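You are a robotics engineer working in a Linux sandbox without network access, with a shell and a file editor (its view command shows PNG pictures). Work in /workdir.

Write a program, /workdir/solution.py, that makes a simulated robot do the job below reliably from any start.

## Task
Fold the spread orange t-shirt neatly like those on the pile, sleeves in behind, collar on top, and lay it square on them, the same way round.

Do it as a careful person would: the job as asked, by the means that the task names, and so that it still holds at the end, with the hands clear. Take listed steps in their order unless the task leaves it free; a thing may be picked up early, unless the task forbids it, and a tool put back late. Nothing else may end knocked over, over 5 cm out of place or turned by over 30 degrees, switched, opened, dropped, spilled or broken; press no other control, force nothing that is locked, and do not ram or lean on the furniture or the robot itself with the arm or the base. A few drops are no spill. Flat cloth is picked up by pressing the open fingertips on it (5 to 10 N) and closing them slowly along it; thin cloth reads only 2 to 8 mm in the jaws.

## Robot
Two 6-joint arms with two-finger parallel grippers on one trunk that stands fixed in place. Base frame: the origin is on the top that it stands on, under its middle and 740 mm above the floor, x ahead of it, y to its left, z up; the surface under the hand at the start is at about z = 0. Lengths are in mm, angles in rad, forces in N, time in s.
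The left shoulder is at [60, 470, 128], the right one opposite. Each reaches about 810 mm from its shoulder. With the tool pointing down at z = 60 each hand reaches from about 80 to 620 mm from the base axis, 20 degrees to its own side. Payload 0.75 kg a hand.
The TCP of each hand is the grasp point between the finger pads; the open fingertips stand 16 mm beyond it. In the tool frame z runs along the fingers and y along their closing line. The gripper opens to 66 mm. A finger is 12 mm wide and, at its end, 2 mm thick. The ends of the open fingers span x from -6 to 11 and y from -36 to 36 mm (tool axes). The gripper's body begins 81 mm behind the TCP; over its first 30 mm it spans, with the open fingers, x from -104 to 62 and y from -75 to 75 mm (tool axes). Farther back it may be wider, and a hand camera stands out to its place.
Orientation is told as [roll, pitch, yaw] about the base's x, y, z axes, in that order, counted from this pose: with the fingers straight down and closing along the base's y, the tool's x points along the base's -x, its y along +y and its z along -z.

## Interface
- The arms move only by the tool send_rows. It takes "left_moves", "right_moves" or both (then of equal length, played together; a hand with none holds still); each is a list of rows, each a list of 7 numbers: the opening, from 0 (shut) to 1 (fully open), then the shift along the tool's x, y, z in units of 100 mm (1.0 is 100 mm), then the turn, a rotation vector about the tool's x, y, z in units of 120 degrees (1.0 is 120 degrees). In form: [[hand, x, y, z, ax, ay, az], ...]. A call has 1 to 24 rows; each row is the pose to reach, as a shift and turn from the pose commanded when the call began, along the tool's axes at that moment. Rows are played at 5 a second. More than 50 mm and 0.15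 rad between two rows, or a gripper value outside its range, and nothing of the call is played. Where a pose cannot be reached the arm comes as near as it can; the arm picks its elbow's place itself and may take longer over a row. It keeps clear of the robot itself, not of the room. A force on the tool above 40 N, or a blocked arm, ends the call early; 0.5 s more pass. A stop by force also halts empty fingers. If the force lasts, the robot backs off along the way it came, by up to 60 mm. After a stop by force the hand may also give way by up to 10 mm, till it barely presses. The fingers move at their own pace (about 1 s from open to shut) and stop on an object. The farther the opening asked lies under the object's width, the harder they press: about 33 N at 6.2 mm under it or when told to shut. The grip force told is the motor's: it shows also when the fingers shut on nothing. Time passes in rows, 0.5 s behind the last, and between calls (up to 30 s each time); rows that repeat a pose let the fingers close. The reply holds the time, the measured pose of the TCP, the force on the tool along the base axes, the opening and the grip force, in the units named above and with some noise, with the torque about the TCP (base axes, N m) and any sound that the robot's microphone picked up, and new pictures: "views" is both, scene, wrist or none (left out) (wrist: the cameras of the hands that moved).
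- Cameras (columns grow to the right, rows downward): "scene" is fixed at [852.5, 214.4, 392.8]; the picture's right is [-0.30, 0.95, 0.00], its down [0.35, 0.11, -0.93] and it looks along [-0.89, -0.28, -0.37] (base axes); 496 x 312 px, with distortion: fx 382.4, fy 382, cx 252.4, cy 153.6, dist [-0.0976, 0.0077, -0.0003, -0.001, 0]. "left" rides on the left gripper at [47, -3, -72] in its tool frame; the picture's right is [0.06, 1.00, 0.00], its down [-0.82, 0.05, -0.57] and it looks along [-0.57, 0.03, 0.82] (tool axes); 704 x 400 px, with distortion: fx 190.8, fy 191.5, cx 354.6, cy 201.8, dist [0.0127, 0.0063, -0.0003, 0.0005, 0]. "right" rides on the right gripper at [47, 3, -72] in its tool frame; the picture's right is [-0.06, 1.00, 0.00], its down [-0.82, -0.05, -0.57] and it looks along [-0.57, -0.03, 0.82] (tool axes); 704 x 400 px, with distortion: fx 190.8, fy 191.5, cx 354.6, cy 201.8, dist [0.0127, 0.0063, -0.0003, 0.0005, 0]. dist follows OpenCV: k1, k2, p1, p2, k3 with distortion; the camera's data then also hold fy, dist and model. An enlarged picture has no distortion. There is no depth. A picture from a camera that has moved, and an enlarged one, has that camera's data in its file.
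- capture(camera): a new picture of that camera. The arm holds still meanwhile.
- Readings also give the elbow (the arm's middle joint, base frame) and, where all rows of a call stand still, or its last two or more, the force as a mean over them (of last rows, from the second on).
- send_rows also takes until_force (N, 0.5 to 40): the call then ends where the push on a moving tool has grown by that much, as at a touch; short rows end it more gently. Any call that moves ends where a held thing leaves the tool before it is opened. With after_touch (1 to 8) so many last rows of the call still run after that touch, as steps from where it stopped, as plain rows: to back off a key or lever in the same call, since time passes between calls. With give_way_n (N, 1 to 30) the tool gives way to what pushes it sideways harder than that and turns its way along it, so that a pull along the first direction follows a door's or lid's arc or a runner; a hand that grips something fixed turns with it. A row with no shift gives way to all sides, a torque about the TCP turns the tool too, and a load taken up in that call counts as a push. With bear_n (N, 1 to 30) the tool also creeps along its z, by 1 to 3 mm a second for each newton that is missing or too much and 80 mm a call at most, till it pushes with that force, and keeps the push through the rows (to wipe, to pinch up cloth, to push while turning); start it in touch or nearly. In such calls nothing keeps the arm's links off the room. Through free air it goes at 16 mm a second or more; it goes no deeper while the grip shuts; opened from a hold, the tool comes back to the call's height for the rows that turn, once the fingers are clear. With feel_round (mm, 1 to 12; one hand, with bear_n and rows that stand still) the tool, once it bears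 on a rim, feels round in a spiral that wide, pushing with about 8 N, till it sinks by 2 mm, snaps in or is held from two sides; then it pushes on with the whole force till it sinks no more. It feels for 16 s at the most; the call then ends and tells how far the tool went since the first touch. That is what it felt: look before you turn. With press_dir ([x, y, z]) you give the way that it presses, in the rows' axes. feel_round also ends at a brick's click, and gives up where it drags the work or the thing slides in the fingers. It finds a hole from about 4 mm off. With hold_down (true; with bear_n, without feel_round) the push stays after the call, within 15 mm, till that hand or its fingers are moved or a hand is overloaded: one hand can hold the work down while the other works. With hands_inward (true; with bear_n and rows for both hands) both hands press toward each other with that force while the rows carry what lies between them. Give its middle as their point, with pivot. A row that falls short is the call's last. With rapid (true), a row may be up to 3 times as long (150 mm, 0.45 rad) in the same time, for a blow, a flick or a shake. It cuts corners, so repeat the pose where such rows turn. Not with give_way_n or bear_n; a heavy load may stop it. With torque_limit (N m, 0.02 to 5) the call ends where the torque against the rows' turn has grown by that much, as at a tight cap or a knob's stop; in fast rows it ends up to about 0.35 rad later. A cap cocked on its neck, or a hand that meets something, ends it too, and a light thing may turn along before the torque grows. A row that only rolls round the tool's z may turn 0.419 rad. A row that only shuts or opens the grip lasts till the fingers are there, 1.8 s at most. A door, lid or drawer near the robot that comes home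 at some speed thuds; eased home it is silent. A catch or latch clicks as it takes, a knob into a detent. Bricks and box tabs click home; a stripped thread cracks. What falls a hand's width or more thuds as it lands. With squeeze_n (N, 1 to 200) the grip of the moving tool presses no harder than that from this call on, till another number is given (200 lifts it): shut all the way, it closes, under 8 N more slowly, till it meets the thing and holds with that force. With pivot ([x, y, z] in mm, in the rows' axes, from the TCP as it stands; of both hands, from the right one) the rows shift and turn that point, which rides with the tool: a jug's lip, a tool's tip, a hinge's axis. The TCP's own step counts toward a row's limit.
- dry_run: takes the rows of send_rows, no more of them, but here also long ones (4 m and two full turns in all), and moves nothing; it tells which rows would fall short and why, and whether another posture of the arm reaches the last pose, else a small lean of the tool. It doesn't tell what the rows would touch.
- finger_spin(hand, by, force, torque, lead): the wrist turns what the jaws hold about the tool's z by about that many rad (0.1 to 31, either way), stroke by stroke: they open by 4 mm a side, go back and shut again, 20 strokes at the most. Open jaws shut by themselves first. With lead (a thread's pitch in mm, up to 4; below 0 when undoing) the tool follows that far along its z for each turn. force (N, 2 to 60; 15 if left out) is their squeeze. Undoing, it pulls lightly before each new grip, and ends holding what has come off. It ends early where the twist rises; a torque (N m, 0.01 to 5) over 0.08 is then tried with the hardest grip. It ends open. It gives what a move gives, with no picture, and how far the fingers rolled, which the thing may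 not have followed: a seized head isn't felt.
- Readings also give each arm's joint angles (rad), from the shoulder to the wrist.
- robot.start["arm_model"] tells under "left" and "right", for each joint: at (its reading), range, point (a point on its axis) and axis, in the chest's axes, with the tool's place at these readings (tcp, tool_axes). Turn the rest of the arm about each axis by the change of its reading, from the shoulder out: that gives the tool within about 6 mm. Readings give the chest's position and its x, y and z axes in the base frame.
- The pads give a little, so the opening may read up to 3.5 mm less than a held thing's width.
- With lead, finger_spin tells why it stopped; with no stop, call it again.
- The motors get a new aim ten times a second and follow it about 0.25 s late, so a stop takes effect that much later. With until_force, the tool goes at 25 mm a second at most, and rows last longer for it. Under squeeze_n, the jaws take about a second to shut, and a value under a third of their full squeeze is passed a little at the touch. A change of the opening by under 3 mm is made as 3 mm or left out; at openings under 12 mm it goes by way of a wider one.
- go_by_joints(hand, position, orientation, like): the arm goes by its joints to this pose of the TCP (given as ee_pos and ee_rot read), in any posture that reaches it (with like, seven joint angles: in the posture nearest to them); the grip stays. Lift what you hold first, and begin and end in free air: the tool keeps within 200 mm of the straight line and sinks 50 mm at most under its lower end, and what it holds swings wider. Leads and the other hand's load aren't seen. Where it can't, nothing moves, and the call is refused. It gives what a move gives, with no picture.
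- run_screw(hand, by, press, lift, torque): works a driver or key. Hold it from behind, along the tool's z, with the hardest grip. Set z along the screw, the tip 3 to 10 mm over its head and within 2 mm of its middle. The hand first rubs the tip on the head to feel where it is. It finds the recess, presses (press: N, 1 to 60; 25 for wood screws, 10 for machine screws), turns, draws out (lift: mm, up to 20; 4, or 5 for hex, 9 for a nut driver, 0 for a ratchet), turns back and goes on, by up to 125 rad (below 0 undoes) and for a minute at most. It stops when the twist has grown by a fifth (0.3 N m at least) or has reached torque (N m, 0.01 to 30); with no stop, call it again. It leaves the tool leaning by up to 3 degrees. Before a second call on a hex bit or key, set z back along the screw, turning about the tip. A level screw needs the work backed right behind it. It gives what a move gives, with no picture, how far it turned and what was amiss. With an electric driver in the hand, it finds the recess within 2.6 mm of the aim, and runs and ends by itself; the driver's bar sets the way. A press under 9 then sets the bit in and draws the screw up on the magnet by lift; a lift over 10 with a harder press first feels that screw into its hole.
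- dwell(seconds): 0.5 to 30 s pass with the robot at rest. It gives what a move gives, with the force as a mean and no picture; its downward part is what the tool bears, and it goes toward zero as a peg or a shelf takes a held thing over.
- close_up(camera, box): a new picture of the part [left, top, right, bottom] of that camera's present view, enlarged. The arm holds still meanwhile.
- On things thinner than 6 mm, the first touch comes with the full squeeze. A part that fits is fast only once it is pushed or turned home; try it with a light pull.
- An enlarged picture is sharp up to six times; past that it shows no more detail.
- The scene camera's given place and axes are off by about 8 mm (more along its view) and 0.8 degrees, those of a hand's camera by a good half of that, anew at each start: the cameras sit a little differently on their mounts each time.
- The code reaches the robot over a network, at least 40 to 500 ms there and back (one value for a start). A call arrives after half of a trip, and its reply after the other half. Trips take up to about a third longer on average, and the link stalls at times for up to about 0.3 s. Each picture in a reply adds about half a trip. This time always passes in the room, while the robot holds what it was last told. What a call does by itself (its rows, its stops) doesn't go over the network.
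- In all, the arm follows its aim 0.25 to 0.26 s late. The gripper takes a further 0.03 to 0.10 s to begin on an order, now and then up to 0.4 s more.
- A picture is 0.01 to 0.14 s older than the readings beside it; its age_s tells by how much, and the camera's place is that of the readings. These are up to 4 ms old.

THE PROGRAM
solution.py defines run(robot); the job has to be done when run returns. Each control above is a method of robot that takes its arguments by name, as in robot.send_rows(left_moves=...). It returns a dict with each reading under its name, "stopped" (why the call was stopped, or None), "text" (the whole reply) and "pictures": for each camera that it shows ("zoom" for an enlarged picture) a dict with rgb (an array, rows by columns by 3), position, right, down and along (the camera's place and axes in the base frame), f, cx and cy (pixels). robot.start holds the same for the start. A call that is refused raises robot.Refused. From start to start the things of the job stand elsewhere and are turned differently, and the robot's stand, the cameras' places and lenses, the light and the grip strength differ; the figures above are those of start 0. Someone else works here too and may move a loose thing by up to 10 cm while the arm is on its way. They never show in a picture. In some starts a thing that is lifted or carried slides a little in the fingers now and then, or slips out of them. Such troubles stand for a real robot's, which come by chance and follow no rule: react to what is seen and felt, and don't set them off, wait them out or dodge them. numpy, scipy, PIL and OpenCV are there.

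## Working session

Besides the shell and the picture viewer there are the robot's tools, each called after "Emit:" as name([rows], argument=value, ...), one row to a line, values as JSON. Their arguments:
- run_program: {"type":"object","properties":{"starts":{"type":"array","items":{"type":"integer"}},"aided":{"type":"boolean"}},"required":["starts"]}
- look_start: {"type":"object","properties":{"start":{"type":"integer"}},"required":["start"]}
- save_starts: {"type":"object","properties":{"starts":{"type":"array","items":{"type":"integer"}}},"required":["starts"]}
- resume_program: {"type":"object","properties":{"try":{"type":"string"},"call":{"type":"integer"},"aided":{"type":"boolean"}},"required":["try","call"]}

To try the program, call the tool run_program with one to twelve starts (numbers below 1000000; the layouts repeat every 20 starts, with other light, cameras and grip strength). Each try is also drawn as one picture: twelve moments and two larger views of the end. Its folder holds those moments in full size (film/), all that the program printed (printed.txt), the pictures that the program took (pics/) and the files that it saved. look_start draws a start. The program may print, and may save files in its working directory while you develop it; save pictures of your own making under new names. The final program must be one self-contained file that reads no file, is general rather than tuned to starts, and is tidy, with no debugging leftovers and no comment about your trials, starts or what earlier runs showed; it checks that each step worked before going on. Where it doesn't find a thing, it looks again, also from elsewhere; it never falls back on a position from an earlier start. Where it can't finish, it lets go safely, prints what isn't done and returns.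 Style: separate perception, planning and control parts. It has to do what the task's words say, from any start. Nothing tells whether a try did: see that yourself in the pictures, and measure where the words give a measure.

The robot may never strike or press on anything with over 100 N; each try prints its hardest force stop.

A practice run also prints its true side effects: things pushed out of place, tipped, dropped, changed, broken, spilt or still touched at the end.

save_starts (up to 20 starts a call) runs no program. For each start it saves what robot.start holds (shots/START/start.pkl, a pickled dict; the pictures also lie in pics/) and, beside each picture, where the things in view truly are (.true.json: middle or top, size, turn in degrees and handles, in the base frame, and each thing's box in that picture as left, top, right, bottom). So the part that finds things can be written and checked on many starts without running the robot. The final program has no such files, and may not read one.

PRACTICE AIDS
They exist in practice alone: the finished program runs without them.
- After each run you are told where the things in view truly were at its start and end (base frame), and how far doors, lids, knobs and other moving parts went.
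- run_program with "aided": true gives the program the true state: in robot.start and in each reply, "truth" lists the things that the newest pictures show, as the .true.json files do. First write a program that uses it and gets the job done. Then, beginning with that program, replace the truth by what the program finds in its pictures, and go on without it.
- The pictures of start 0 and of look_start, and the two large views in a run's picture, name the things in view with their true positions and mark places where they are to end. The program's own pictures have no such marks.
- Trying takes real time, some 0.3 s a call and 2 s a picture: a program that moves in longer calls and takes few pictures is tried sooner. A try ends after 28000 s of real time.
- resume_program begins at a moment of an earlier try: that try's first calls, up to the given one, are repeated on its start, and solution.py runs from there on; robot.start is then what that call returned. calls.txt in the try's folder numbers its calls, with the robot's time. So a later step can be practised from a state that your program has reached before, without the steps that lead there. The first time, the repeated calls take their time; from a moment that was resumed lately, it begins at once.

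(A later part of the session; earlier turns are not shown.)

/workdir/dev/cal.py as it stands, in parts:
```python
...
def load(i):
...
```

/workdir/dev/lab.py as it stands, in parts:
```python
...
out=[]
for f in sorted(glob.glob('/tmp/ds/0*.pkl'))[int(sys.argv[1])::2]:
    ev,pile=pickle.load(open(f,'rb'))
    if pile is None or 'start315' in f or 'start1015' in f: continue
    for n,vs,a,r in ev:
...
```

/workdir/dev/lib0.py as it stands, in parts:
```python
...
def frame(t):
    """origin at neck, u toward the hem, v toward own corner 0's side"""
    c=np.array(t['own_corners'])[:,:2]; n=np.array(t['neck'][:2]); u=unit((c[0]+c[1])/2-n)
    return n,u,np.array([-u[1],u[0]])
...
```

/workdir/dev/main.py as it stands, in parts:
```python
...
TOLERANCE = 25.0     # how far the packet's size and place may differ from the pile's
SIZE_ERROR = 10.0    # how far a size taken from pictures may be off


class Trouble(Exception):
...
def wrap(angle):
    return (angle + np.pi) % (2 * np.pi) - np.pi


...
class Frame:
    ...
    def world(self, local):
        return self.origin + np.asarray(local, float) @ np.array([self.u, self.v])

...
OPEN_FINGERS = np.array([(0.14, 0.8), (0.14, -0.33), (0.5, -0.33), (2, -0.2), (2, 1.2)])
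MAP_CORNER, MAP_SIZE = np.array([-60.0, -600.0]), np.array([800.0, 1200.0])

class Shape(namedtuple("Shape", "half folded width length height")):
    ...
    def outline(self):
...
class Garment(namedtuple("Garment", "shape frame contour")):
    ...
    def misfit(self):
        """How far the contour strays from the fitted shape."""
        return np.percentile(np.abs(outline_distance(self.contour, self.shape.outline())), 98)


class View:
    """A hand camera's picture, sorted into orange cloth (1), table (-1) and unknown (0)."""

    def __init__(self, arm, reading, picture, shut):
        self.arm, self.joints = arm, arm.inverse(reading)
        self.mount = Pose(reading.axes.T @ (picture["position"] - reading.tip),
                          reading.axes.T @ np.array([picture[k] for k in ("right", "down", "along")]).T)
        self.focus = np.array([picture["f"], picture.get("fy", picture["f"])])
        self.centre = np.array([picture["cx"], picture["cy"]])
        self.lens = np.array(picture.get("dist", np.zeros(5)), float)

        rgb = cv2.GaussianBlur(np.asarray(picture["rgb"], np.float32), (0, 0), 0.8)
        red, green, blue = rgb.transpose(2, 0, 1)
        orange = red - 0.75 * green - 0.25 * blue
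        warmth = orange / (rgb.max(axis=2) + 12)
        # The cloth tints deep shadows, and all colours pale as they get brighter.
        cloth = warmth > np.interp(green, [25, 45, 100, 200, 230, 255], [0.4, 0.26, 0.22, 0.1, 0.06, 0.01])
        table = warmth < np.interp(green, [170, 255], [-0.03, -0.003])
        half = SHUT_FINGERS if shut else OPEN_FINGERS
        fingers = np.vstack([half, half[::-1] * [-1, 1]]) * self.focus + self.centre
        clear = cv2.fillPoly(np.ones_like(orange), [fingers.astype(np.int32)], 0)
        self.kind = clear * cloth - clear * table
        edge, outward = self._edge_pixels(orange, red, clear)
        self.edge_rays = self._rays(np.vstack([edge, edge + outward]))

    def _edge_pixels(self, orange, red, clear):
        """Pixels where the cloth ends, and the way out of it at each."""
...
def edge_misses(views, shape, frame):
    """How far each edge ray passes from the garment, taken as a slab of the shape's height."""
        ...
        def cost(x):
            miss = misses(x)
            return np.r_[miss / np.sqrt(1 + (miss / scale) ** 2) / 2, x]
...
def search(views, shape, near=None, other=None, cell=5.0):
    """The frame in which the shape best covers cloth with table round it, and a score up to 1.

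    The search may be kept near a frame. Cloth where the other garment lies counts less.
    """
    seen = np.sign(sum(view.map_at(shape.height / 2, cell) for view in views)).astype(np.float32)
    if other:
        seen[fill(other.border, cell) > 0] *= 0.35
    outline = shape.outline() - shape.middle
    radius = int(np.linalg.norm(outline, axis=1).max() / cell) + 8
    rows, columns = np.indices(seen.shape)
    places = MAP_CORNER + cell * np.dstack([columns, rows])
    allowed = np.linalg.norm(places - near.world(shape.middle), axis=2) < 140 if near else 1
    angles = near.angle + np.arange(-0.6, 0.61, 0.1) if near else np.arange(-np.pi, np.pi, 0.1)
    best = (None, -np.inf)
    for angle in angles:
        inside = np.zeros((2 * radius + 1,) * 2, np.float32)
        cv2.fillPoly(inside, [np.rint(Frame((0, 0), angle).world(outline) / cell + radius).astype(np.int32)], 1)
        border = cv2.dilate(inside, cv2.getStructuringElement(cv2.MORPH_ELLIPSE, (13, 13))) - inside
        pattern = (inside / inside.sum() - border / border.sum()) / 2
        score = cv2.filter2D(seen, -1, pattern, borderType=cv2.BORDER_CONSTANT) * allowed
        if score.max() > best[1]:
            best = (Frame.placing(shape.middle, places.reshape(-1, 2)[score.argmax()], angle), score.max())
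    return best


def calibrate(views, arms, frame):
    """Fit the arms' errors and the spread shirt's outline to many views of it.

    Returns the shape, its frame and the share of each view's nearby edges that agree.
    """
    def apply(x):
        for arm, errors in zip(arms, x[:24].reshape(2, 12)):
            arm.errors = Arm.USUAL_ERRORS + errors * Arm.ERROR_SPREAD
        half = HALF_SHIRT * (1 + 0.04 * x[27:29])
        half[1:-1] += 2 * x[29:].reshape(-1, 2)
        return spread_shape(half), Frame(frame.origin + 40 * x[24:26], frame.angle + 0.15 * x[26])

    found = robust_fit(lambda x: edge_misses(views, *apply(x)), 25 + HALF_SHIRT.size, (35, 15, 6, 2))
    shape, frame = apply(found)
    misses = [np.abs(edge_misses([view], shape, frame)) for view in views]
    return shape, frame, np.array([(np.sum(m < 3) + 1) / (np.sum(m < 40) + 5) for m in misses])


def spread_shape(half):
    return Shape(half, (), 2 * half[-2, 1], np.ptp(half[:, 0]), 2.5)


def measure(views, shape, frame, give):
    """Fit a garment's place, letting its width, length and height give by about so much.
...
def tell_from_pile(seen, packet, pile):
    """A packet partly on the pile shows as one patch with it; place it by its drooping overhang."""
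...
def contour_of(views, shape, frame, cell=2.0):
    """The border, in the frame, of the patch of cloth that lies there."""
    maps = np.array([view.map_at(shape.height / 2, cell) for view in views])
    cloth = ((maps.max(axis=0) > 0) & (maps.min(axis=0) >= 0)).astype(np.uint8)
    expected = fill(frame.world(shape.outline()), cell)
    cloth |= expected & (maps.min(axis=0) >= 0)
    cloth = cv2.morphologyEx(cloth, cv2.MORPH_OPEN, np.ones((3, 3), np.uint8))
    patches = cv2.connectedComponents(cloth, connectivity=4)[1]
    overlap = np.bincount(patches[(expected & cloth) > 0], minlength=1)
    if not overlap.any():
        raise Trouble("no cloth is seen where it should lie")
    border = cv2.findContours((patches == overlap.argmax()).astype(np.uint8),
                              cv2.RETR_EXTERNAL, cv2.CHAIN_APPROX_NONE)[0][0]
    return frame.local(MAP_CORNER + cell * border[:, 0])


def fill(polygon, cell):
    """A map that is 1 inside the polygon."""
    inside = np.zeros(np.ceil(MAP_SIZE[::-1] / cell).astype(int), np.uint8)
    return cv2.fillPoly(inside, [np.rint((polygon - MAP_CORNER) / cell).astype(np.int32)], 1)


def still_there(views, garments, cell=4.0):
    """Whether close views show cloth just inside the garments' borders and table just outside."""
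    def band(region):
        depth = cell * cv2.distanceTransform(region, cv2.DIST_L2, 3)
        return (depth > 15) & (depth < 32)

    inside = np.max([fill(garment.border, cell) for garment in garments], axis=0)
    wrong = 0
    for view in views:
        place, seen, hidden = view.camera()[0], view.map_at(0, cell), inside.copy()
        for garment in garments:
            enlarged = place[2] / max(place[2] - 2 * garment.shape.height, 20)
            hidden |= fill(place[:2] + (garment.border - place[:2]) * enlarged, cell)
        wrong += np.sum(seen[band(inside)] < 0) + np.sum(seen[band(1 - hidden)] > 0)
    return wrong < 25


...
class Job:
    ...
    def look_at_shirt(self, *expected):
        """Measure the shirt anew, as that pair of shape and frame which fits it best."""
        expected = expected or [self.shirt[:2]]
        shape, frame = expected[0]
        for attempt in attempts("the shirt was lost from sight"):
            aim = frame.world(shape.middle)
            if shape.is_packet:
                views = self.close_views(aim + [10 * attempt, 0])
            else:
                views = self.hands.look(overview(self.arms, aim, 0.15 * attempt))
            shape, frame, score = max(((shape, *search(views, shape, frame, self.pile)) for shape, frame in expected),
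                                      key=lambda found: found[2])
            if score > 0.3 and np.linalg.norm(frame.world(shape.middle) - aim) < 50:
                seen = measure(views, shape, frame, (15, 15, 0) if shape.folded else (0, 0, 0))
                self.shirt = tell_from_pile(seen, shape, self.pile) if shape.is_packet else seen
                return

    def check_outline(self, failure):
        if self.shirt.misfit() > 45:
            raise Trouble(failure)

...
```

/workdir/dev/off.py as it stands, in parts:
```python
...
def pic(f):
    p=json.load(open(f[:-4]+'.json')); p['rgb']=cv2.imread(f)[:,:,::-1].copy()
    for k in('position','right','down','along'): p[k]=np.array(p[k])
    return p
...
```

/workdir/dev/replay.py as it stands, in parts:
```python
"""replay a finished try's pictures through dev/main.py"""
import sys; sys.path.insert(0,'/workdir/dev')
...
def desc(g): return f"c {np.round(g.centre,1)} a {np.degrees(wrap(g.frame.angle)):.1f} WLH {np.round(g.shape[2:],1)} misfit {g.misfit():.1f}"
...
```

View /tmp/a.png

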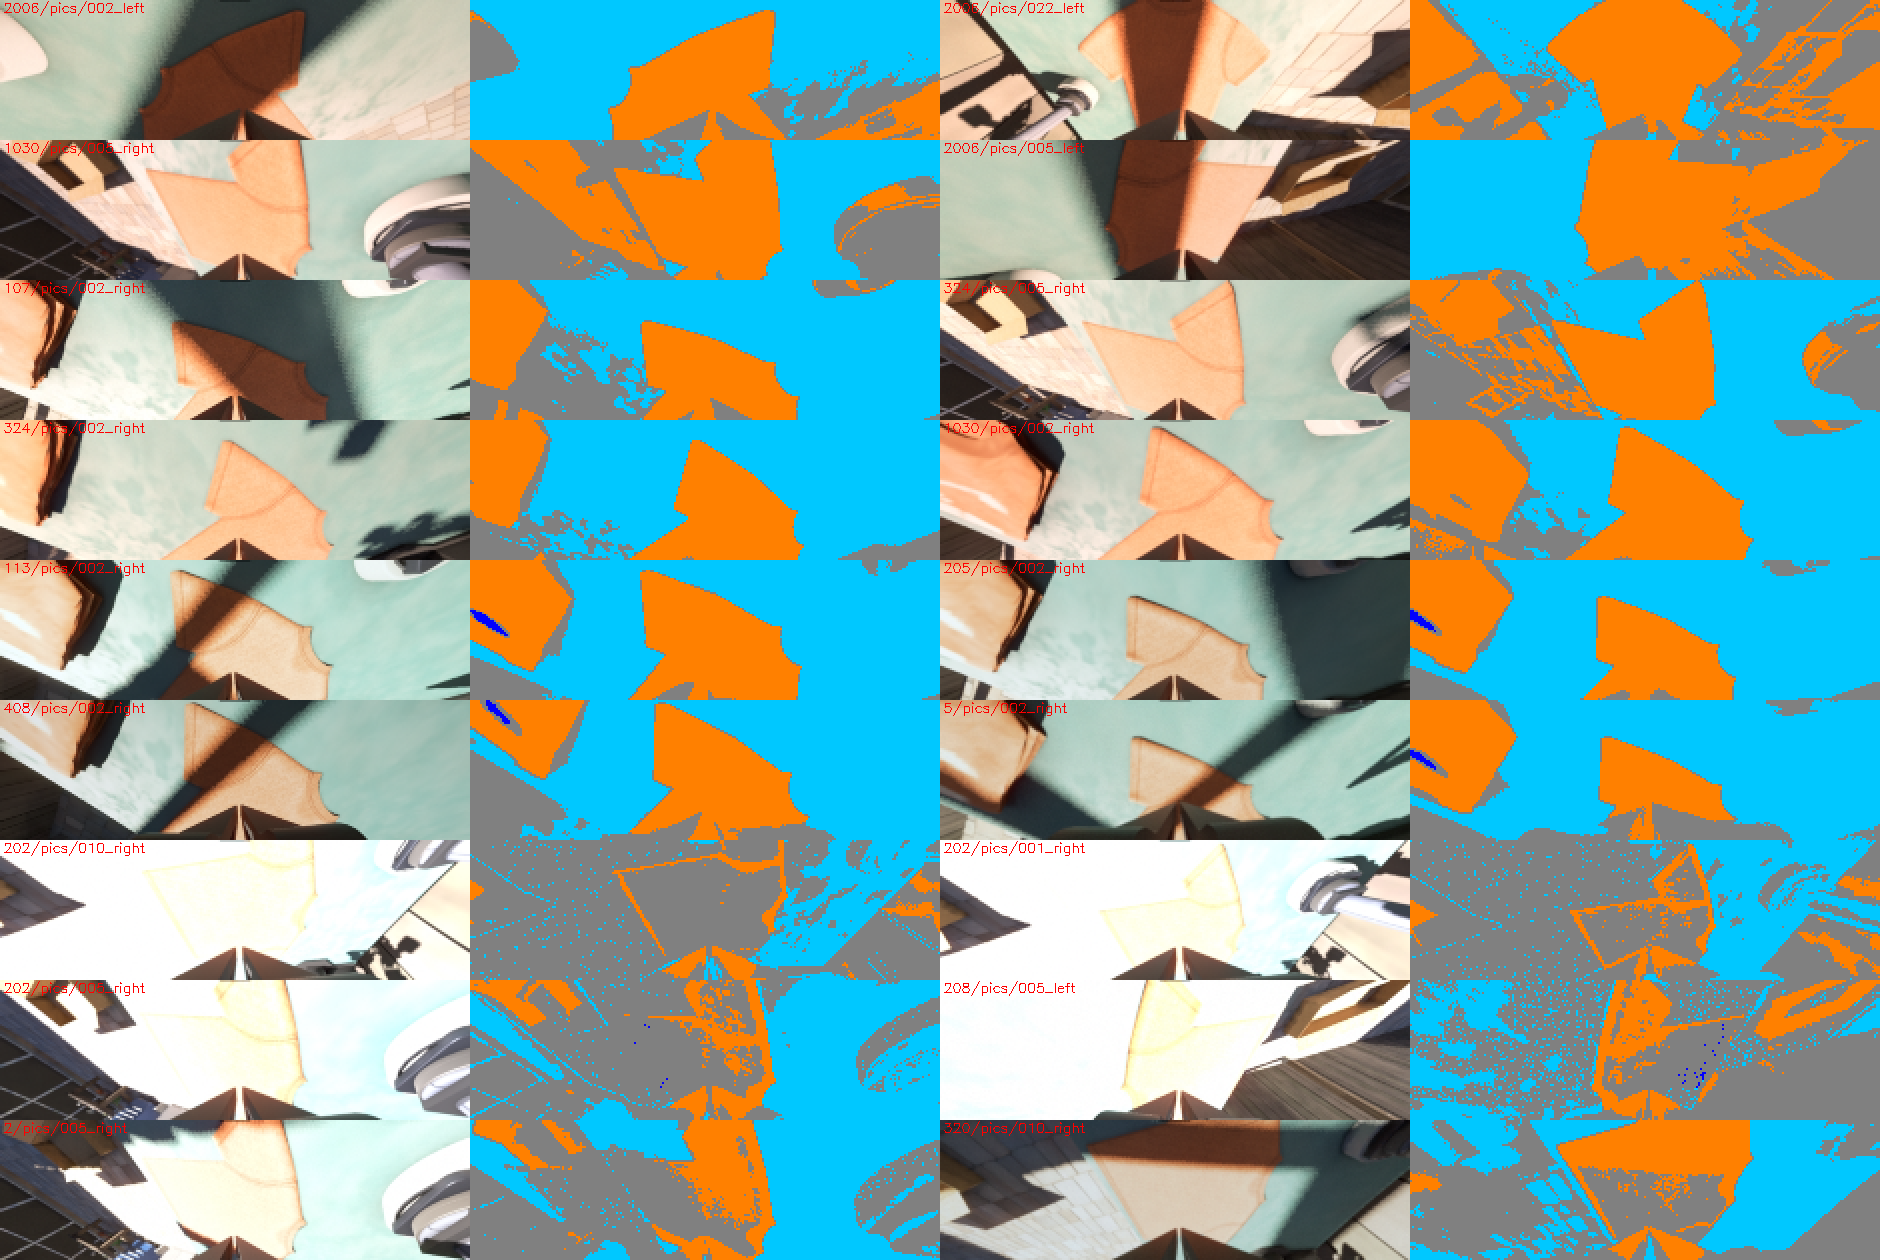

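```bash
cd /workdir; python3 - <<'E'
s=open('dev/main.py').read()
def rep(old,new):
    global s
    assert s.count(old)==1,old; s=s.replace(old,new)
rep('''        red, green, blue = rgb.transpose(2, 0, 1)
        orange = red - 0.75 * green - 0.25 * blue
        warmth = orange / (rgb.max(axis=2) + 12)
        # The cloth tints deep shadows, and all colours pale as they get brighter.
        cloth = warmth > np.interp(green, [25, 45, 100, 200, 230, 255], [0.4, 0.26, 0.22, 0.1, 0.06, 0.01])
        table = warmth < np.interp(green, [170, 255], [-0.03, -0.003])
''','')
rep('''        clear = cv2.fillPoly(np.ones_like(orange), [fingers.astype(np.int32)], 0)
        self.kind = clear * cloth - clear * table
        edge, outward = self._edge_pixels(orange, red, clear)
''','''        clear = cv2.fillPoly(np.ones(rgb.shape[:2], np.float32), [fingers.astype(np.int32)], 0)
        cloth, table = cloth_and_table(rgb)
        self.kind = clear * cloth - clear * table
        edge, outward = self._edge_pixels(rgb @ ORANGE, rgb[..., 0], clear)
''')
rep('''class View:
''','''def cloth_and_table(rgb):
    """The pixels that are surely cloth, and those that are surely table."""
    _, green, blue = rgb.transpose(2, 0, 1)
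    warmth = rgb @ ORANGE / (rgb.max(axis=2) + 12)
    # The cloth tints deep shadows, and all colours pale as they get brighter.
    least = np.interp(green, [25, 45, 100, 200, 230, 255], [0.4, 0.26, 0.22, 0.1, 0.06, 0.01])
    table = warmth < np.interp(green, [170, 255], [-0.03, -0.003])
    # Glare takes on the camera's colour cast, which shows in the table's usual warmth.
    usual = np.median(np.append(warmth[(warmth < 0) & (green > 60) & (green < 245)], -0.12))
    glare = (green > 100) & (green < 250) & (green - blue < 25) & (warmth < usual + 0.15)
    return (warmth > least) & ~glare, table | glare & (warmth < np.minimum(usual + 0.08, least - 0.013))


class View:
''')
rep('''MAP_CORNER, MAP_SIZE =''','''ORANGE = np.array([1.0, -0.75, -0.25], np.float32)
MAP_CORNER, MAP_SIZE =''')
rep('''    cloth |= expected & (maps.min(axis=0) >= 0)
''','''    cloth |= expected & (maps.min(axis=0) >= 0)
    if not shape.is_packet:
        cloth &= cv2.dilate(fill(frame.world(spread_shape(shape.half).outline()), cell), disc(22 / cell))
''')
rep('''cv2.dilate(inside, cv2.getStructuringElement(cv2.MORPH_ELLIPSE, (13, 13))) - inside''','''cv2.dilate(inside, disc(30 / cell)) - inside''')
rep('''def fill(polygon, cell):''','''def disc(radius):
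    return cv2.getStructuringElement(cv2.MORPH_ELLIPSE, (2 * round(radius) + 1,) * 2)


def fill(polygon, cell):''')
rep('''                self.shirt = tell_from_pile(seen, shape, self.pile) if shape.is_packet else seen
                return
''','''                self.shirt = tell_from_pile(seen, shape, self.pile) if shape.is_packet else seen
                if seen.misfit() < MOST_MISFIT or attempt > 0:
                    return
''')
rep('''        if self.shirt.misfit() > 45:''','''        if self.shirt.misfit() > MOST_MISFIT:''')
rep('''        """Measure the shirt anew, as that pair of shape and frame which fits it best."""''','''        """Measure the shirt as that pair of shape and frame which fits it best; twice if it looks odd."""''')
rep('''SIZE_ERROR = 10.0    # how far a size taken from pictures may be off
''','''SIZE_ERROR = 10.0    # how far a size taken from pictures may be off
MOST_MISFIT = 45.0   # cloth that strays farther from its fitted shape has been spoilt
''')
open('dev/main.py','w').write(s)
E
awk 'length>120' dev/main.py; cd dev; cat > reg.py <<'E'
import replay as RP; from replay import *
RP.VERB=False
st=[0,0,0]; M=[]
for f in sorted(glob.glob('/tmp/ds/0*.pkl'))[int(sys.argv[1])::2]:
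    ev,pile=pickle.load(open(f,'rb')); name=f[8:-4]
    if pile is None or 'start315' in f or 'start1015' in f: continue
    cache={}; k=0; cost=[]
    for n,vs,a,r in ev:
        for fn,arm,rd,shut in vs:
            if fn not in cache: cache[fn]=View(arm,rd,pic(fn),shut)
        V=[cache[x[0]] for x in vs]; tag=name+' '+vs[-1][0][-13:-4]
        if n=='calibrate':
            e0=[x.errors for x in a[0]]; q=main.calibrate(V,*a)
            d=max(np.abs(q[1].origin-r[1].origin).max(),np.abs(q[0].size-r[0].size).max())
            if d>2.5 or np.sort(q[2])[1]<.7: print(tag,'CAL',r[1].origin,r[0].size,'%.2f'%np.sort(r[2])[1],'->',q[1].origin,q[0].size,'%.2f'%np.sort(q[2])[1])
            for x,e in zip(a[0],e0): x.errors=e
        elif n=='measure':
            q=main.measure(V,*a); k+=1
            if k<=2: cost.append((abs(wrap(q.frame.angle))>1,np.minimum(edge_misses(V,q.shape,q.frame)**2,100).sum()))
            if k==2:
                c=dict(cost)
                if c[True]-c[False]<1200: print(tag,'WAY',c[True]-c[False])
            if k<=2 and cost[-1][0]: continue
            d=max(np.abs(q.centre-r.centre).max(),np.abs(q.shape.size-r.shape.size).max())
            if d>4 or q.misfit()>25: print(tag,desc(r),'->',desc(q))
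        elif n=='still_there':
            q=main.still_there(V,*a); st[0]+=1; st[1]+=not r; st[2]+=not q
        elif n=='search':
            q=main.search(V,*a) if len(a)>1 or not a[0].is_packet else None
            if q and (q[1]<.62): print(tag,'score %.2f -> %.2f'%(r[1],q[1]),len(a[0].folded),a[0].is_packet)
print('hover alarms',st)
E
(OMP_NUM_THREADS=1 python3 reg.py 0 > /tmp/o1 2>&1 &  OMP_NUM_THREADS=1 python3 reg.py 1 > /tmp/o2 2>&1; wait); cat /tmp/o1 /tmp/o2 | sort | cut -c1-200
```

```text
033_start107 014_right c [ 433.9 -298. ] a 1.4 WLH [180.3 208.5  33.8] misfit 13.4 -> c [ 430.6 -298.4] a 1.3 WLH [179.8 201.6  34.9] misfit 14.3
053_start312 022_right score 0.47 -> 0.47 0 False
053_start312 033_right score 0.58 -> 0.58 0 False
053_start312 045_right score 0.49 -> 0.49 1 False
053_start312 053_right score 0.24 -> 0.24 2 False
053_start312 065_right score 0.43 -> 0.44 2 False
053_start312 076_right score 0.35 -> 0.35 2 True
053_start312 090_right score 0.14 -> 0.14 2 True
053_start312 090_right score 0.48 -> 0.48 2 True
053_start312 113_right score 0.49 -> 0.49 2 True
053_start313 022_right score 0.47 -> 0.47 0 False
053_start313 033_right score 0.58 -> 0.58 0 False
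053_start313 044_right score 0.47 -> 0.47 1 False
053_start313 053_right score 0.23 -> 0.23 2 False
053_start313 065_right score 0.41 -> 0.41 2 False
053_start313 076_right score 0.34 -> 0.34 2 True
053_start313 090_right score 0.12 -> 0.12 2 True
053_start313 090_right score 0.51 -> 0.51 2 True
053_start313 113_right score 0.56 -> 0.56 2 True
053_start314 022_right score 0.48 -> 0.48 0 False
053_start314 033_right score 0.58 -> 0.58 0 False
053_start314 044_right score 0.49 -> 0.49 1 False
053_start314 052_right score 0.24 -> 0.24 2 False
053_start314 064_right score 0.43 -> 0.42 2 False
053_start314 075_right score 0.34 -> 0.34 2 True
053_start314 089_right score 0.15 -> 0.15 2 True
053_start314 089_right score 0.43 -> 0.43 2 True
053_start314 112_right score 0.55 -> 0.54 2 True
053_start316 021_right score 0.48 -> 0.48 0 False
053_start316 038_right score 0.60 -> 0.60 0 False
053_start316 049_right score 0.50 -> 0.50 1 False
053_start316 057_right score 0.24 -> 0.24 2 False
053_start316 069_right score 0.41 -> 0.41 2 False
053_start316 080_right score 0.35 -> 0.35 2 True
053_start316 094_right score 0.13 -> 0.13 2 True
053_start316 094_right score 0.47 -> 0.47 2 True
053_start316 117_right score 0.47 -> 0.47 2 True
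053_start317 021_right score 0.47 -> 0.47 0 False
053_start317 032_right score 0.59 -> 0.59 0 False
053_start317 043_right score 0.51 -> 0.50 1 False
053_start317 051_right score 0.24 -> 0.24 2 False
053_start317 063_right score 0.41 -> 0.41 2 False
053_start317 074_right score 0.35 -> 0.35 2 True
053_start317 095_right score 0.12 -> 0.12 2 True
053_start317 095_right score 0.43 -> 0.43 2 True
053_start317 117_right score 0.46 -> 0.46 2 True
053_start318 021_right score 0.47 -> 0.47 0 False
053_start318 032_right score 0.58 -> 0.58 0 False
053_start318 043_right score 0.48 -> 0.48 1 False
053_start318 052_right score 0.23 -> 0.23 2 False
053_start318 064_right score 0.42 -> 0.42 2 False
053_start318 075_right score 0.36 -> 0.36 2 True
053_start318 089_right score 0.13 -> 0.13 2 True
053_start318 089_right score 0.49 -> 0.49 2 True
053_start318 112_right score 0.51 -> 0.51 2 True
053_start319 023_right score 0.48 -> 0.48 0 False
053_start319 035_right score 0.61 -> 0.61 0 False
053_start319 046_right score 0.51 -> 0.51 1 False
053_start319 055_right score 0.24 -> 0.24 2 False
053_start319 067_right score 0.40 -> 0.40 2 False
053_start319 078_right score 0.35 -> 0.35 2 True
053_start319 092_right score 0.12 -> 0.12 2 True
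053_start319 092_right score 0.56 -> 0.56 2 True
053_start319 115_right score 0.53 -> 0.53 2 True
053_start320 021_right score 0.47 -> 0.47 0 False
053_start320 032_right score 0.57 -> 0.57 0 False
053_start320 043_right score 0.48 -> 0.48 1 False
053_start320 051_right score 0.25 -> 0.25 2 False
053_start320 063_right score 0.44 -> 0.44 2 False
053_start320 074_right score 0.26 -> 0.26 2 True
053_start320 088_right score 0.15 -> 0.15 2 True
053_start320 088_right score 0.47 -> 0.47 2 True
053_start320 111_right score 0.54 -> 0.54 2 True
053_start324 028_right score 0.46 -> 0.47 0 False
053_start324 046_right score 0.56 -> 0.60 0 False
053_start324 057_right score 0.49 -> 0.51 1 False
053_start324 071_right score 0.25 -> 0.25 2 False
053_start324 082_right c [217.9  -5.9] a 1.0 WLH [200.8 216.2  23. ] misfit 6.4 -> c [215.7  -7.6] a 0.5 WLH [194.9 212.2  23. ] misfit 8.3
053_start324 082_right score 0.34 -> 0.41 2 False
053_start324 092_right c [426.6 -35.5] a 1.3 WLH [196.7 219.   23. ] misfit 6.5 -> c [424.3 -37. ] a -0.1 WLH [191.7 214.7  23. ] misfit 7.4
053_start324 092_right score 0.36 -> 0.41 2 True
053_start324 099_right c [426.1 -35.4] a 0.6 WLH [195.8 219.1  23. ] misfit 11.7 -> c [424.  -36.5] a -0.1 WLH [191.3 212.8  23. ] misfit 8.6
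053_start324 112_right c [ 440.1 -292.9] a 1.2 WLH [205.8 221.3  52.6] misfit 11.0 -> c [ 432.1 -292.6] a 1.2 WLH [199.2 205.2  52.6] misfit 18.7
053_start324 112_right score 0.11 -> 0.11 2 True
053_start324 112_right score 0.40 -> 0.50 2 True
053_start324 134_right c [ 439.6 -294. ] a 1.0 WLH [210.8 223.1  52.6] misfit 10.5 -> c [ 435.3 -292.5] a 0.3 WLH [197.5 214.2  52.6] misfit 14.0
053_start324 134_right score 0.40 -> 0.50 2 True
053_start326 022_right score 0.48 -> 0.48 0 False
053_start326 033_right score 0.58 -> 0.58 0 False
053_start326 045_right score 0.49 -> 0.49 1 False
053_start326 053_right score 0.25 -> 0.25 2 False
053_start326 065_right score 0.44 -> 0.44 2 False
053_start326 076_right score 0.28 -> 0.28 2 True
053_start326 097_right score 0.13 -> 0.13 2 True
053_start326 097_right score 0.48 -> 0.48 2 True
053_start326 119_right score 0.48 -> 0.49 2 True
053_start327 023_right score 0.48 -> 0.48 0 False
053_start327 034_right score 0.58 -> 0.58 0 False
053_start327 045_right score 0.50 -> 0.50 1 False
053_start327 054_right score 0.23 -> 0.23 2 False
053_start327 066_right score 0.42 -> 0.42 2 False
053_start327 077_right score 0.35 -> 0.35 2 True
053_start327 091_right score 0.13 -> 0.13 2 True
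053_start327 091_right score 0.51 -> 0.51 2 True
053_start327 114_right score 0.49 -> 0.49 2 True
054_start401 028_right score 0.46 -> 0.46 0 False
054_start401 039_right score 0.60 -> 0.60 0 False
054_start401 050_right score 0.46 -> 0.46 1 False
054_start401 058_right score 0.24 -> 0.24 2 False
054_start401 070_right score 0.40 -> 0.40 2 False
054_start401 081_right score 0.30 -> 0.30 2 True
054_start401 101_right score 0.09 -> 0.09 2 True
054_start401 101_right score 0.39 -> 0.39 2 True
054_start401 123_right score 0.44 -> 0.44 2 True
054_start402 022_right score 0.47 -> 0.47 0 False
054_start402 033_right score 0.57 -> 0.57 0 False
054_start402 045_right score 0.48 -> 0.47 1 False
054_start402 053_right score 0.25 -> 0.25 2 False
054_start402 065_right score 0.44 -> 0.44 2 False
054_start402 076_right score 0.37 -> 0.37 2 True
054_start402 090_right score 0.15 -> 0.15 2 True
054_start402 090_right score 0.44 -> 0.44 2 True
054_start402 113_right score 0.46 -> 0.46 2 True
054_start403 021_right score 0.42 -> 0.42 0 False
054_start403 032_right score 0.55 -> 0.55 0 False
054_start403 043_right score 0.49 -> 0.48 1 False
054_start403 051_right score 0.27 -> 0.27 2 False
054_start403 063_right score 0.41 -> 0.41 2 False
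054_start403 074_right score 0.35 -> 0.36 2 True
054_start403 088_right score 0.13 -> 0.13 2 True
054_start403 088_right score 0.50 -> 0.50 2 True
054_start403 111_right score 0.52 -> 0.52 2 True
054_start405 023_right score 0.48 -> 0.48 0 False
054_start405 034_right score 0.57 -> 0.57 0 False
054_start405 046_right score 0.49 -> 0.49 1 False
054_start405 054_right score 0.23 -> 0.23 2 False
054_start405 066_right score 0.40 -> 0.40 2 False
054_start405 077_right score 0.36 -> 0.36 2 True
054_start405 091_right score 0.12 -> 0.12 2 True
054_start405 091_right score 0.47 -> 0.47 2 True
054_start405 114_right score 0.47 -> 0.47 2 True
054_start408 023_right score 0.43 -> 0.43 0 False
054_start408 035_right score 0.54 -> 0.54 0 False
054_start408 046_right score 0.48 -> 0.48 1 False
054_start408 055_right score 0.25 -> 0.25 2 False
054_start408 067_right score 0.46 -> 0.46 2 False
054_start408 078_right score 0.35 -> 0.35 2 True
054_start408 092_right score 0.11 -> 0.11 2 True
054_start408 092_right score 0.45 -> 0.45 2 True
054_start408 115_right score 0.50 -> 0.50 2 True
054_start409 023_right score 0.48 -> 0.48 0 False
054_start409 035_right score 0.58 -> 0.58 0 False
054_start409 046_right score 0.51 -> 0.51 1 False
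054_start409 055_right score 0.24 -> 0.24 2 False
054_start409 067_right score 0.46 -> 0.46 2 False
054_start409 078_right score 0.36 -> 0.36 2 True
054_start409 092_right score 0.15 -> 0.15 2 True
054_start409 092_right score 0.47 -> 0.47 2 True
054_start409 115_right score 0.50 -> 0.50 2 True
054_start410 021_right score 0.44 -> 0.46 0 False
054_start410 032_right score 0.55 -> 0.56 0 False
054_start410 044_right score 0.48 -> 0.48 1 False
054_start410 052_right score 0.24 -> 0.24 2 False
054_start410 064_right score 0.38 -> 0.37 2 False
054_start410 075_right score 0.37 -> 0.38 2 True
054_start411 022_right score 0.45 -> 0.46 0 False
054_start411 034_right score 0.56 -> 0.56 0 False
054_start411 045_right score 0.47 -> 0.48 1 False
054_start411 054_right score 0.25 -> 0.25 2 False
054_start411 066_right score 0.45 -> 0.44 2 False
054_start411 077_right score 0.36 -> 0.39 2 True
054_start411 091_right score 0.13 -> 0.13 2 True
054_start411 091_right score 0.42 -> 0.42 2 True
054_start411 114_right score 0.49 -> 0.50 2 True
054_start500 027_right score 0.47 -> 0.48 0 False
054_start500 038_right score 0.59 -> 0.59 0 False
054_start500 049_right c [312.6  45.3] a -88.1 WLH [189.  451.6   8.5] misfit 5.5 -> c [310.1  44.8] a -88.7 WLH [184.6 452.3   8.5] misfit 5.2
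054_start500 049_right score 0.50 -> 0.50 1 False
054_start500 057_right score 0.26 -> 0.26 2 False
054_start500 069_right score 0.43 -> 0.42 2 False
054_start500 079_right score 0.23 -> 0.24 2 True
054_start500 093_right score 0.14 -> 0.14 2 True
054_start500 093_right score 0.43 -> 0.43 2 True
054_start500 116_right score 0.52 -> 0.52 2 True
054_start504 022_right score 0.48 -> 0.48 0 False
054_start504 033_right score 0.59 -> 0.59 0 False
054_start504 044_right score 0.49 -> 0.49 1 False
054_start504 052_right score 0.24 -> 0.24 2 False
054_start504 064_right score 0.46 -> 0.46 2 False
054_start504 075_right score 0.36 -> 0.36 2 True
054_start504 089_right score 0.11 -> 0.11 2 True
054_start504 089_right score 0.45 -> 0.45 2 True
054_start504 112_right score 0.49 -> 0.49 2 True
054_start506 021_right score 0.45 -> 0.45 0 False
054_start506 032_right score 0.58 -> 0.58 0 False
054_start506 043_right score 0.46 -> 0.46 1 False
054_start506 051_right score 0.25 -> 0.25 2 False
054_start506 065_right score 0.46 -> 0.46 2 False
054_start506 076_right score 0.31 -> 0.31 2 True
054_start506 090_right score 0.14 -> 0.14 2 True
054_start506 090_right score 0.51 -> 0.51 2 True
054_start506 113_right score 0.56 -> 0.56 2 True
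054_start515 028_right score 0.47 -> 0.47 0 False
054_start515 039_right score 0.60 -> 0.60 0 False
054_start515 050_right score 0.53 -> 0.53 1 False
054_start515 059_right score 0.25 -> 0.25 2 False
054_start515 071_right score 0.43 -> 0.44 2 False
054_start515 082_right score 0.31 -> 0.31 2 True
054_start515 096_right score 0.10 -> 0.10 2 True
054_start515 096_right score 0.37 -> 0.37 2 True
054_start515 118_right score 0.46 -> 0.46 2 True
057_start1001 023_right score 0.47 -> 0.47 0 False
057_start1001 035_right score 0.57 -> 0.57 0 False
057_start1001 046_right score 0.48 -> 0.48 1 False
057_start1001 054_right score 0.25 -> 0.25 2 False
057_start1001 066_right score 0.44 -> 0.44 2 False
057_start1001 077_right score 0.36 -> 0.36 2 True
057_start1001 091_right c [ 431.  -286.3] a 7.5 WLH [200.  197.7  54. ] misfit 33.0 -> c [ 431.  -286.3] a 7.5 WLH [200.  197.7  54. ] misfit 33.0
057_start1001 091_right score 0.13 -> 0.13 2 True
057_start1001 091_right score 0.52 -> 0.52 2 True
057_start1001 114_right c [ 431.5 -285.6] a 7.3 WLH [199.9 200.8  54. ] misfit 26.7 -> c [ 431.5 -285.6] a 7.3 WLH [199.9 200.8  54. ] misfit 26.7
057_start1001 114_right score 0.48 -> 0.48 2 True
057_start1002 021_right score 0.48 -> 0.48 0 False
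057_start1002 032_right score 0.58 -> 0.58 0 False
057_start1002 043_right score 0.50 -> 0.50 1 False
057_start1002 051_right score 0.25 -> 0.25 2 False
057_start1002 064_right score 0.45 -> 0.44 2 False
057_start1002 075_right score 0.35 -> 0.36 2 True
057_start1002 095_right score 0.15 -> 0.15 2 True
057_start1002 095_right score 0.33 -> 0.33 2 True
057_start1002 118_right score 0.35 -> 0.35 2 True
057_start1003 022_right score 0.48 -> 0.48 0 False
057_start1003 033_right score 0.58 -> 0.58 0 False
057_start1003 045_right score 0.49 -> 0.49 1 False
057_start1003 053_right score 0.23 -> 0.23 2 False
057_start1003 066_right score 0.42 -> 0.41 2 False
057_start1003 076_right score 0.38 -> 0.38 2 True
057_start1003 090_right score 0.13 -> 0.13 2 True
057_start1003 090_right score 0.48 -> 0.48 2 True
057_start1003 113_right score 0.53 -> 0.53 2 True
057_start1004 021_right score 0.48 -> 0.48 0 False
057_start1004 032_right score 0.59 -> 0.59 0 False
057_start1004 043_right score 0.52 -> 0.52 1 False
057_start1004 057_right score 0.25 -> 0.25 2 False
057_start1004 069_right score 0.43 -> 0.42 2 False
057_start1004 080_right score 0.34 -> 0.34 2 True
057_start1004 100_right score 0.11 -> 0.11 2 True
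057_start1004 100_right score 0.43 -> 0.43 2 True
057_start1004 122_right score 0.48 -> 0.48 2 True
057_start1005 023_right score 0.46 -> 0.46 0 False
057_start1005 035_right score 0.57 -> 0.57 0 False
057_start1005 046_right score 0.51 -> 0.51 1 False
057_start1005 055_right score 0.24 -> 0.24 2 False
057_start1005 068_right score 0.42 -> 0.42 2 False
057_start1005 078_right score 0.38 -> 0.38 2 True
057_start1005 092_right score 0.12 -> 0.12 2 True
057_start1005 092_right score 0.40 -> 0.40 2 True
057_start1005 115_right score 0.45 -> 0.45 2 True
057_start1007 023_right score 0.47 -> 0.47 0 False
057_start1007 034_right score 0.59 -> 0.59 0 False
057_start1007 045_right score 0.48 -> 0.48 1 False
057_start1007 054_right score 0.24 -> 0.24 2 False
057_start1007 067_right score 0.43 -> 0.43 2 False
057_start1007 077_right score 0.36 -> 0.36 2 True
057_start1007 091_right score 0.12 -> 0.12 2 True
057_start1007 091_right score 0.49 -> 0.49 2 True
057_start1007 114_right score 0.53 -> 0.53 2 True
057_start1008 028_right score 0.46 -> 0.48 0 False
057_start1008 039_right score 0.56 -> 0.57 0 False
057_start1008 050_right score 0.49 -> 0.50 1 False
057_start1008 059_right score 0.25 -> 0.25 2 False
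057_start1008 071_right score 0.43 -> 0.43 2 False
057_start1008 082_right score 0.36 -> 0.36 2 True
057_start1008 096_right score 0.11 -> 0.11 2 True
057_start1008 096_right score 0.46 -> 0.46 2 True
057_start1008 118_right score 0.56 -> 0.56 2 True
057_start1009 023_right score 0.48 -> 0.48 0 False
057_start1009 040_right score 0.58 -> 0.58 0 False
057_start1009 052_right score 0.49 -> 0.49 1 False
057_start1009 060_right score 0.24 -> 0.24 2 False
057_start1009 072_right score 0.43 -> 0.43 2 False
057_start1009 083_right score 0.35 -> 0.35 2 True
057_start1009 097_right score 0.13 -> 0.13 2 True
057_start1009 097_right score 0.49 -> 0.49 2 True
057_start1009 119_right score 0.56 -> 0.56 2 True
057_start1010 022_right score 0.47 -> 0.47 0 False
057_start1010 033_right score 0.58 -> 0.58 0 False
057_start1010 045_right score 0.48 -> 0.48 1 False
057_start1010 053_right score 0.23 -> 0.23 2 False
057_start1010 066_right score 0.43 -> 0.43 2 False
057_start1010 076_right score 0.34 -> 0.34 2 True
057_start1010 090_right score 0.14 -> 0.14 2 True
057_start1010 090_right score 0.47 -> 0.47 2 True
057_start1010 113_right score 0.57 -> 0.57 2 True
057_start1011 023_right score 0.47 -> 0.47 0 False
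057_start1011 035_right score 0.58 -> 0.58 0 False
057_start1011 046_right score 0.49 -> 0.49 1 False
057_start1011 055_right score 0.24 -> 0.24 2 False
057_start1011 068_right score 0.43 -> 0.43 2 False
057_start1011 078_right score 0.39 -> 0.39 2 True
057_start1011 092_right score 0.14 -> 0.14 2 True
057_start1011 092_right score 0.52 -> 0.52 2 True
057_start1011 115_right score 0.52 -> 0.52 2 True
057_start410 021_right score 0.44 -> 0.46 0 False
057_start410 032_right score 0.54 -> 0.55 0 False
057_start410 044_right score 0.47 -> 0.47 1 False
057_start410 052_right score 0.24 -> 0.24 2 False
057_start410 065_right score 0.38 -> 0.37 2 False
057_start410 075_right score 0.36 -> 0.36 2 True
057_start410 089_right c [ 445.  -293.3] a -0.2 WLH [195.  221.   60.7] misfit 11.4 -> c [ 442.1 -293.3] a -0.2 WLH [195.1 215.3  60.7] misfit 11.4
057_start410 089_right score 0.12 -> 0.12 2 True
057_start410 089_right score 0.34 -> 0.35 2 True
057_start410 112_right score 0.38 -> 0.38 2 True
057_start506 021_right score 0.45 -> 0.45 0 False
057_start506 032_right score 0.58 -> 0.58 0 False
057_start506 043_right score 0.46 -> 0.46 1 False
058_start1012 022_right score 0.47 -> 0.47 0 False
058_start1012 033_right score 0.60 -> 0.60 0 False
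058_start1012 045_right score 0.50 -> 0.50 1 False
058_start1012 053_right score 0.24 -> 0.24 2 False
058_start1012 066_right score 0.41 -> 0.41 2 False
058_start1012 077_right score 0.32 -> 0.32 2 True
058_start1012 091_right score 0.12 -> 0.12 2 True
058_start1012 091_right score 0.44 -> 0.44 2 True
058_start1012 114_right score 0.51 -> 0.51 2 True
058_start1014 022_right score 0.47 -> 0.47 0 False
058_start1014 033_right score 0.58 -> 0.58 0 False
058_start1014 045_right score 0.49 -> 0.49 1 False
058_start1014 053_right score 0.25 -> 0.25 2 False
058_start1014 066_right score 0.45 -> 0.45 2 False
058_start1014 076_right score 0.39 -> 0.39 2 True
058_start1014 090_right score 0.12 -> 0.12 2 True
058_start1014 090_right score 0.46 -> 0.46 2 True
058_start1014 113_right score 0.53 -> 0.53 2 True
058_start1016 022_right score 0.48 -> 0.48 0 False
058_start1016 033_right score 0.57 -> 0.57 0 False
058_start1016 044_right score 0.47 -> 0.47 1 False
058_start1016 052_right score 0.24 -> 0.24 2 False
058_start1016 065_right score 0.42 -> 0.42 2 False
058_start1016 075_right score 0.27 -> 0.27 2 True
058_start1016 089_right score 0.14 -> 0.14 2 True
058_start1016 089_right score 0.47 -> 0.47 2 True
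058_start1016 112_right score 0.48 -> 0.48 2 True
058_start1018 023_right score 0.47 -> 0.47 0 False
058_start1018 035_right score 0.57 -> 0.57 0 False
058_start1018 046_right score 0.49 -> 0.49 1 False
058_start1018 055_right score 0.25 -> 0.24 2 False
058_start1018 068_right score 0.42 -> 0.42 2 False
058_start1018 078_right score 0.36 -> 0.36 2 True
058_start1018 092_right score 0.12 -> 0.12 2 True
058_start1018 092_right score 0.45 -> 0.45 2 True
058_start1018 115_right score 0.41 -> 0.41 2 True
058_start1020 022_right score 0.48 -> 0.48 0 False
058_start1020 033_right score 0.59 -> 0.59 0 False
058_start1020 044_right score 0.49 -> 0.49 1 False
058_start1020 053_right score 0.25 -> 0.25 2 False
058_start1020 066_right score 0.42 -> 0.42 2 False
058_start1020 077_right score 0.22 -> 0.22 2 True
058_start1020 091_right score 0.12 -> 0.12 2 True
058_start1020 091_right score 0.43 -> 0.43 2 True
058_start1020 114_right score 0.58 -> 0.58 2 True
058_start1030 022_right score 0.44 -> 0.45 0 False
058_start1030 034_right score 0.54 -> 0.57 0 False
058_start1030 045_right score 0.48 -> 0.50 1 False
058_start1030 054_right score 0.26 -> 0.26 2 False
058_start1030 067_right c [214.6  -5.5] a -3.6 WLH [203.4 215.6  23. ] misfit 6.7 -> c [213.2  -8.7] a -2.9 WLH [196.2 215.3  23. ] misfit 7.8
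058_start1030 067_right score 0.34 -> 0.42 2 False
058_start1030 077_right c [436.  -35.4] a 3.1 WLH [202.5 221.9  23. ] misfit 5.7 -> c [432.8 -37.2] a 4.2 WLH [193.8 217.2  23. ] misfit 8.5
058_start1030 077_right score 0.26 -> 0.34 2 True
058_start1030 084_right c [437.  -34.6] a 3.1 WLH [202.1 222.6  23. ] misfit 6.1 -> c [435.9 -37.2] a 3.9 WLH [194.3 221.8  23. ] misfit 9.0
058_start1030 098_right c [ 447.1 -295.6] a -0.2 WLH [205.5 222.5  55.6] misfit 10.4 -> c [ 440.6 -297.3] a 1.4 WLH [198.4 209.9  55.6] misfit 18.4
058_start1030 098_right score 0.11 -> 0.11 2 True
058_start1030 098_right score 0.39 -> 0.47 2 True
058_start1030 121_right c [ 447.8 -295.6] a 1.8 WLH [200.8 224.7  55.6] misfit 11.6 -> c [ 444.3 -297.4] a 1.3 WLH [198.3 217.8  55.6] misfit 11.4
058_start1030 121_right score 0.39 -> 0.48 2 True
067_start2000 022_right score 0.47 -> 0.47 0 False
067_start2000 033_right score 0.59 -> 0.59 0 False
067_start2000 045_right score 0.50 -> 0.50 1 False
067_start2000 053_right score 0.25 -> 0.25 2 False
067_start2000 066_right score 0.40 -> 0.40 2 False
067_start2000 077_right score 0.20 -> 0.20 2 True
067_start2000 091_right score 0.11 -> 0.11 2 True
067_start2000 091_right score 0.47 -> 0.47 2 True
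067_start2000 114_right score 0.45 -> 0.45 2 True
067_start2004 022_right score 0.47 -> 0.47 0 False
067_start2004 034_right score 0.58 -> 0.58 0 False
067_start2004 045_right score 0.51 -> 0.51 1 False
067_start2004 054_right score 0.25 -> 0.25 2 False
067_start2004 067_right score 0.43 -> 0.43 2 False
067_start2004 077_right score 0.38 -> 0.38 2 True
067_start2004 091_right score 0.13 -> 0.13 2 True
067_start2004 091_right score 0.39 -> 0.39 2 True
067_start2004 114_right score 0.45 -> 0.45 2 True
067_start2006 014_right c [ 441.9 -348.2] a 1.4 WLH [181.4 233.1  31.8] misfit 9.1 -> c [ 432.4 -349.3] a 1.0 WLH [179.9 214.3  30.5] misfit 10.8
067_start2006 022_right score 0.35 -> 0.40 0 False
067_start2009 023_right score 0.47 -> 0.48 0 False
067_start2009 034_right score 0.58 -> 0.58 0 False
067_start2009 045_right score 0.50 -> 0.50 1 False
067_start2009 054_right score 0.24 -> 0.24 2 False
067_start2009 067_right score 0.43 -> 0.44 2 False
067_start2009 077_right score 0.36 -> 0.36 2 True
067_start2009 098_right score 0.13 -> 0.13 2 True
067_start2009 098_right score 0.46 -> 0.46 2 True
067_start2009 120_right score 0.49 -> 0.49 2 True
067_start2015 023_right score 0.47 -> 0.47 0 False
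067_start2015 034_right score 0.58 -> 0.58 0 False
067_start2015 045_right score 0.46 -> 0.46 1 False
067_start2015 054_right score 0.23 -> 0.23 2 False
067_start2015 067_right score 0.41 -> 0.41 2 False
067_start2015 077_right score 0.39 -> 0.39 2 True
067_start2015 091_right score 0.13 -> 0.13 2 True
067_start2015 091_right score 0.49 -> 0.49 2 True
067_start2015 114_right score 0.49 -> 0.49 2 True
067_start2019 023_right score 0.46 -> 0.47 0 False
067_start2019 034_right score 0.54 -> 0.56 0 False
067_start2019 045_right score 0.47 -> 0.47 1 False
067_start2019 059_right score 0.24 -> 0.24 2 False
067_start2019 071_right score 0.45 -> 0.45 2 False
067_start2019 082_right score 0.33 -> 0.33 2 True
067_start2019 096_right score 0.15 -> 0.15 2 True
067_start2019 096_right score 0.45 -> 0.45 2 True
067_start2019 118_right score 0.50 -> 0.50 2 True
hover alarms [203, 9, 5]bash: 14452 Killed                     OMP_NUM_THREADS=1 python3 reg.py 1 > /tmp/o2 2>&1
```

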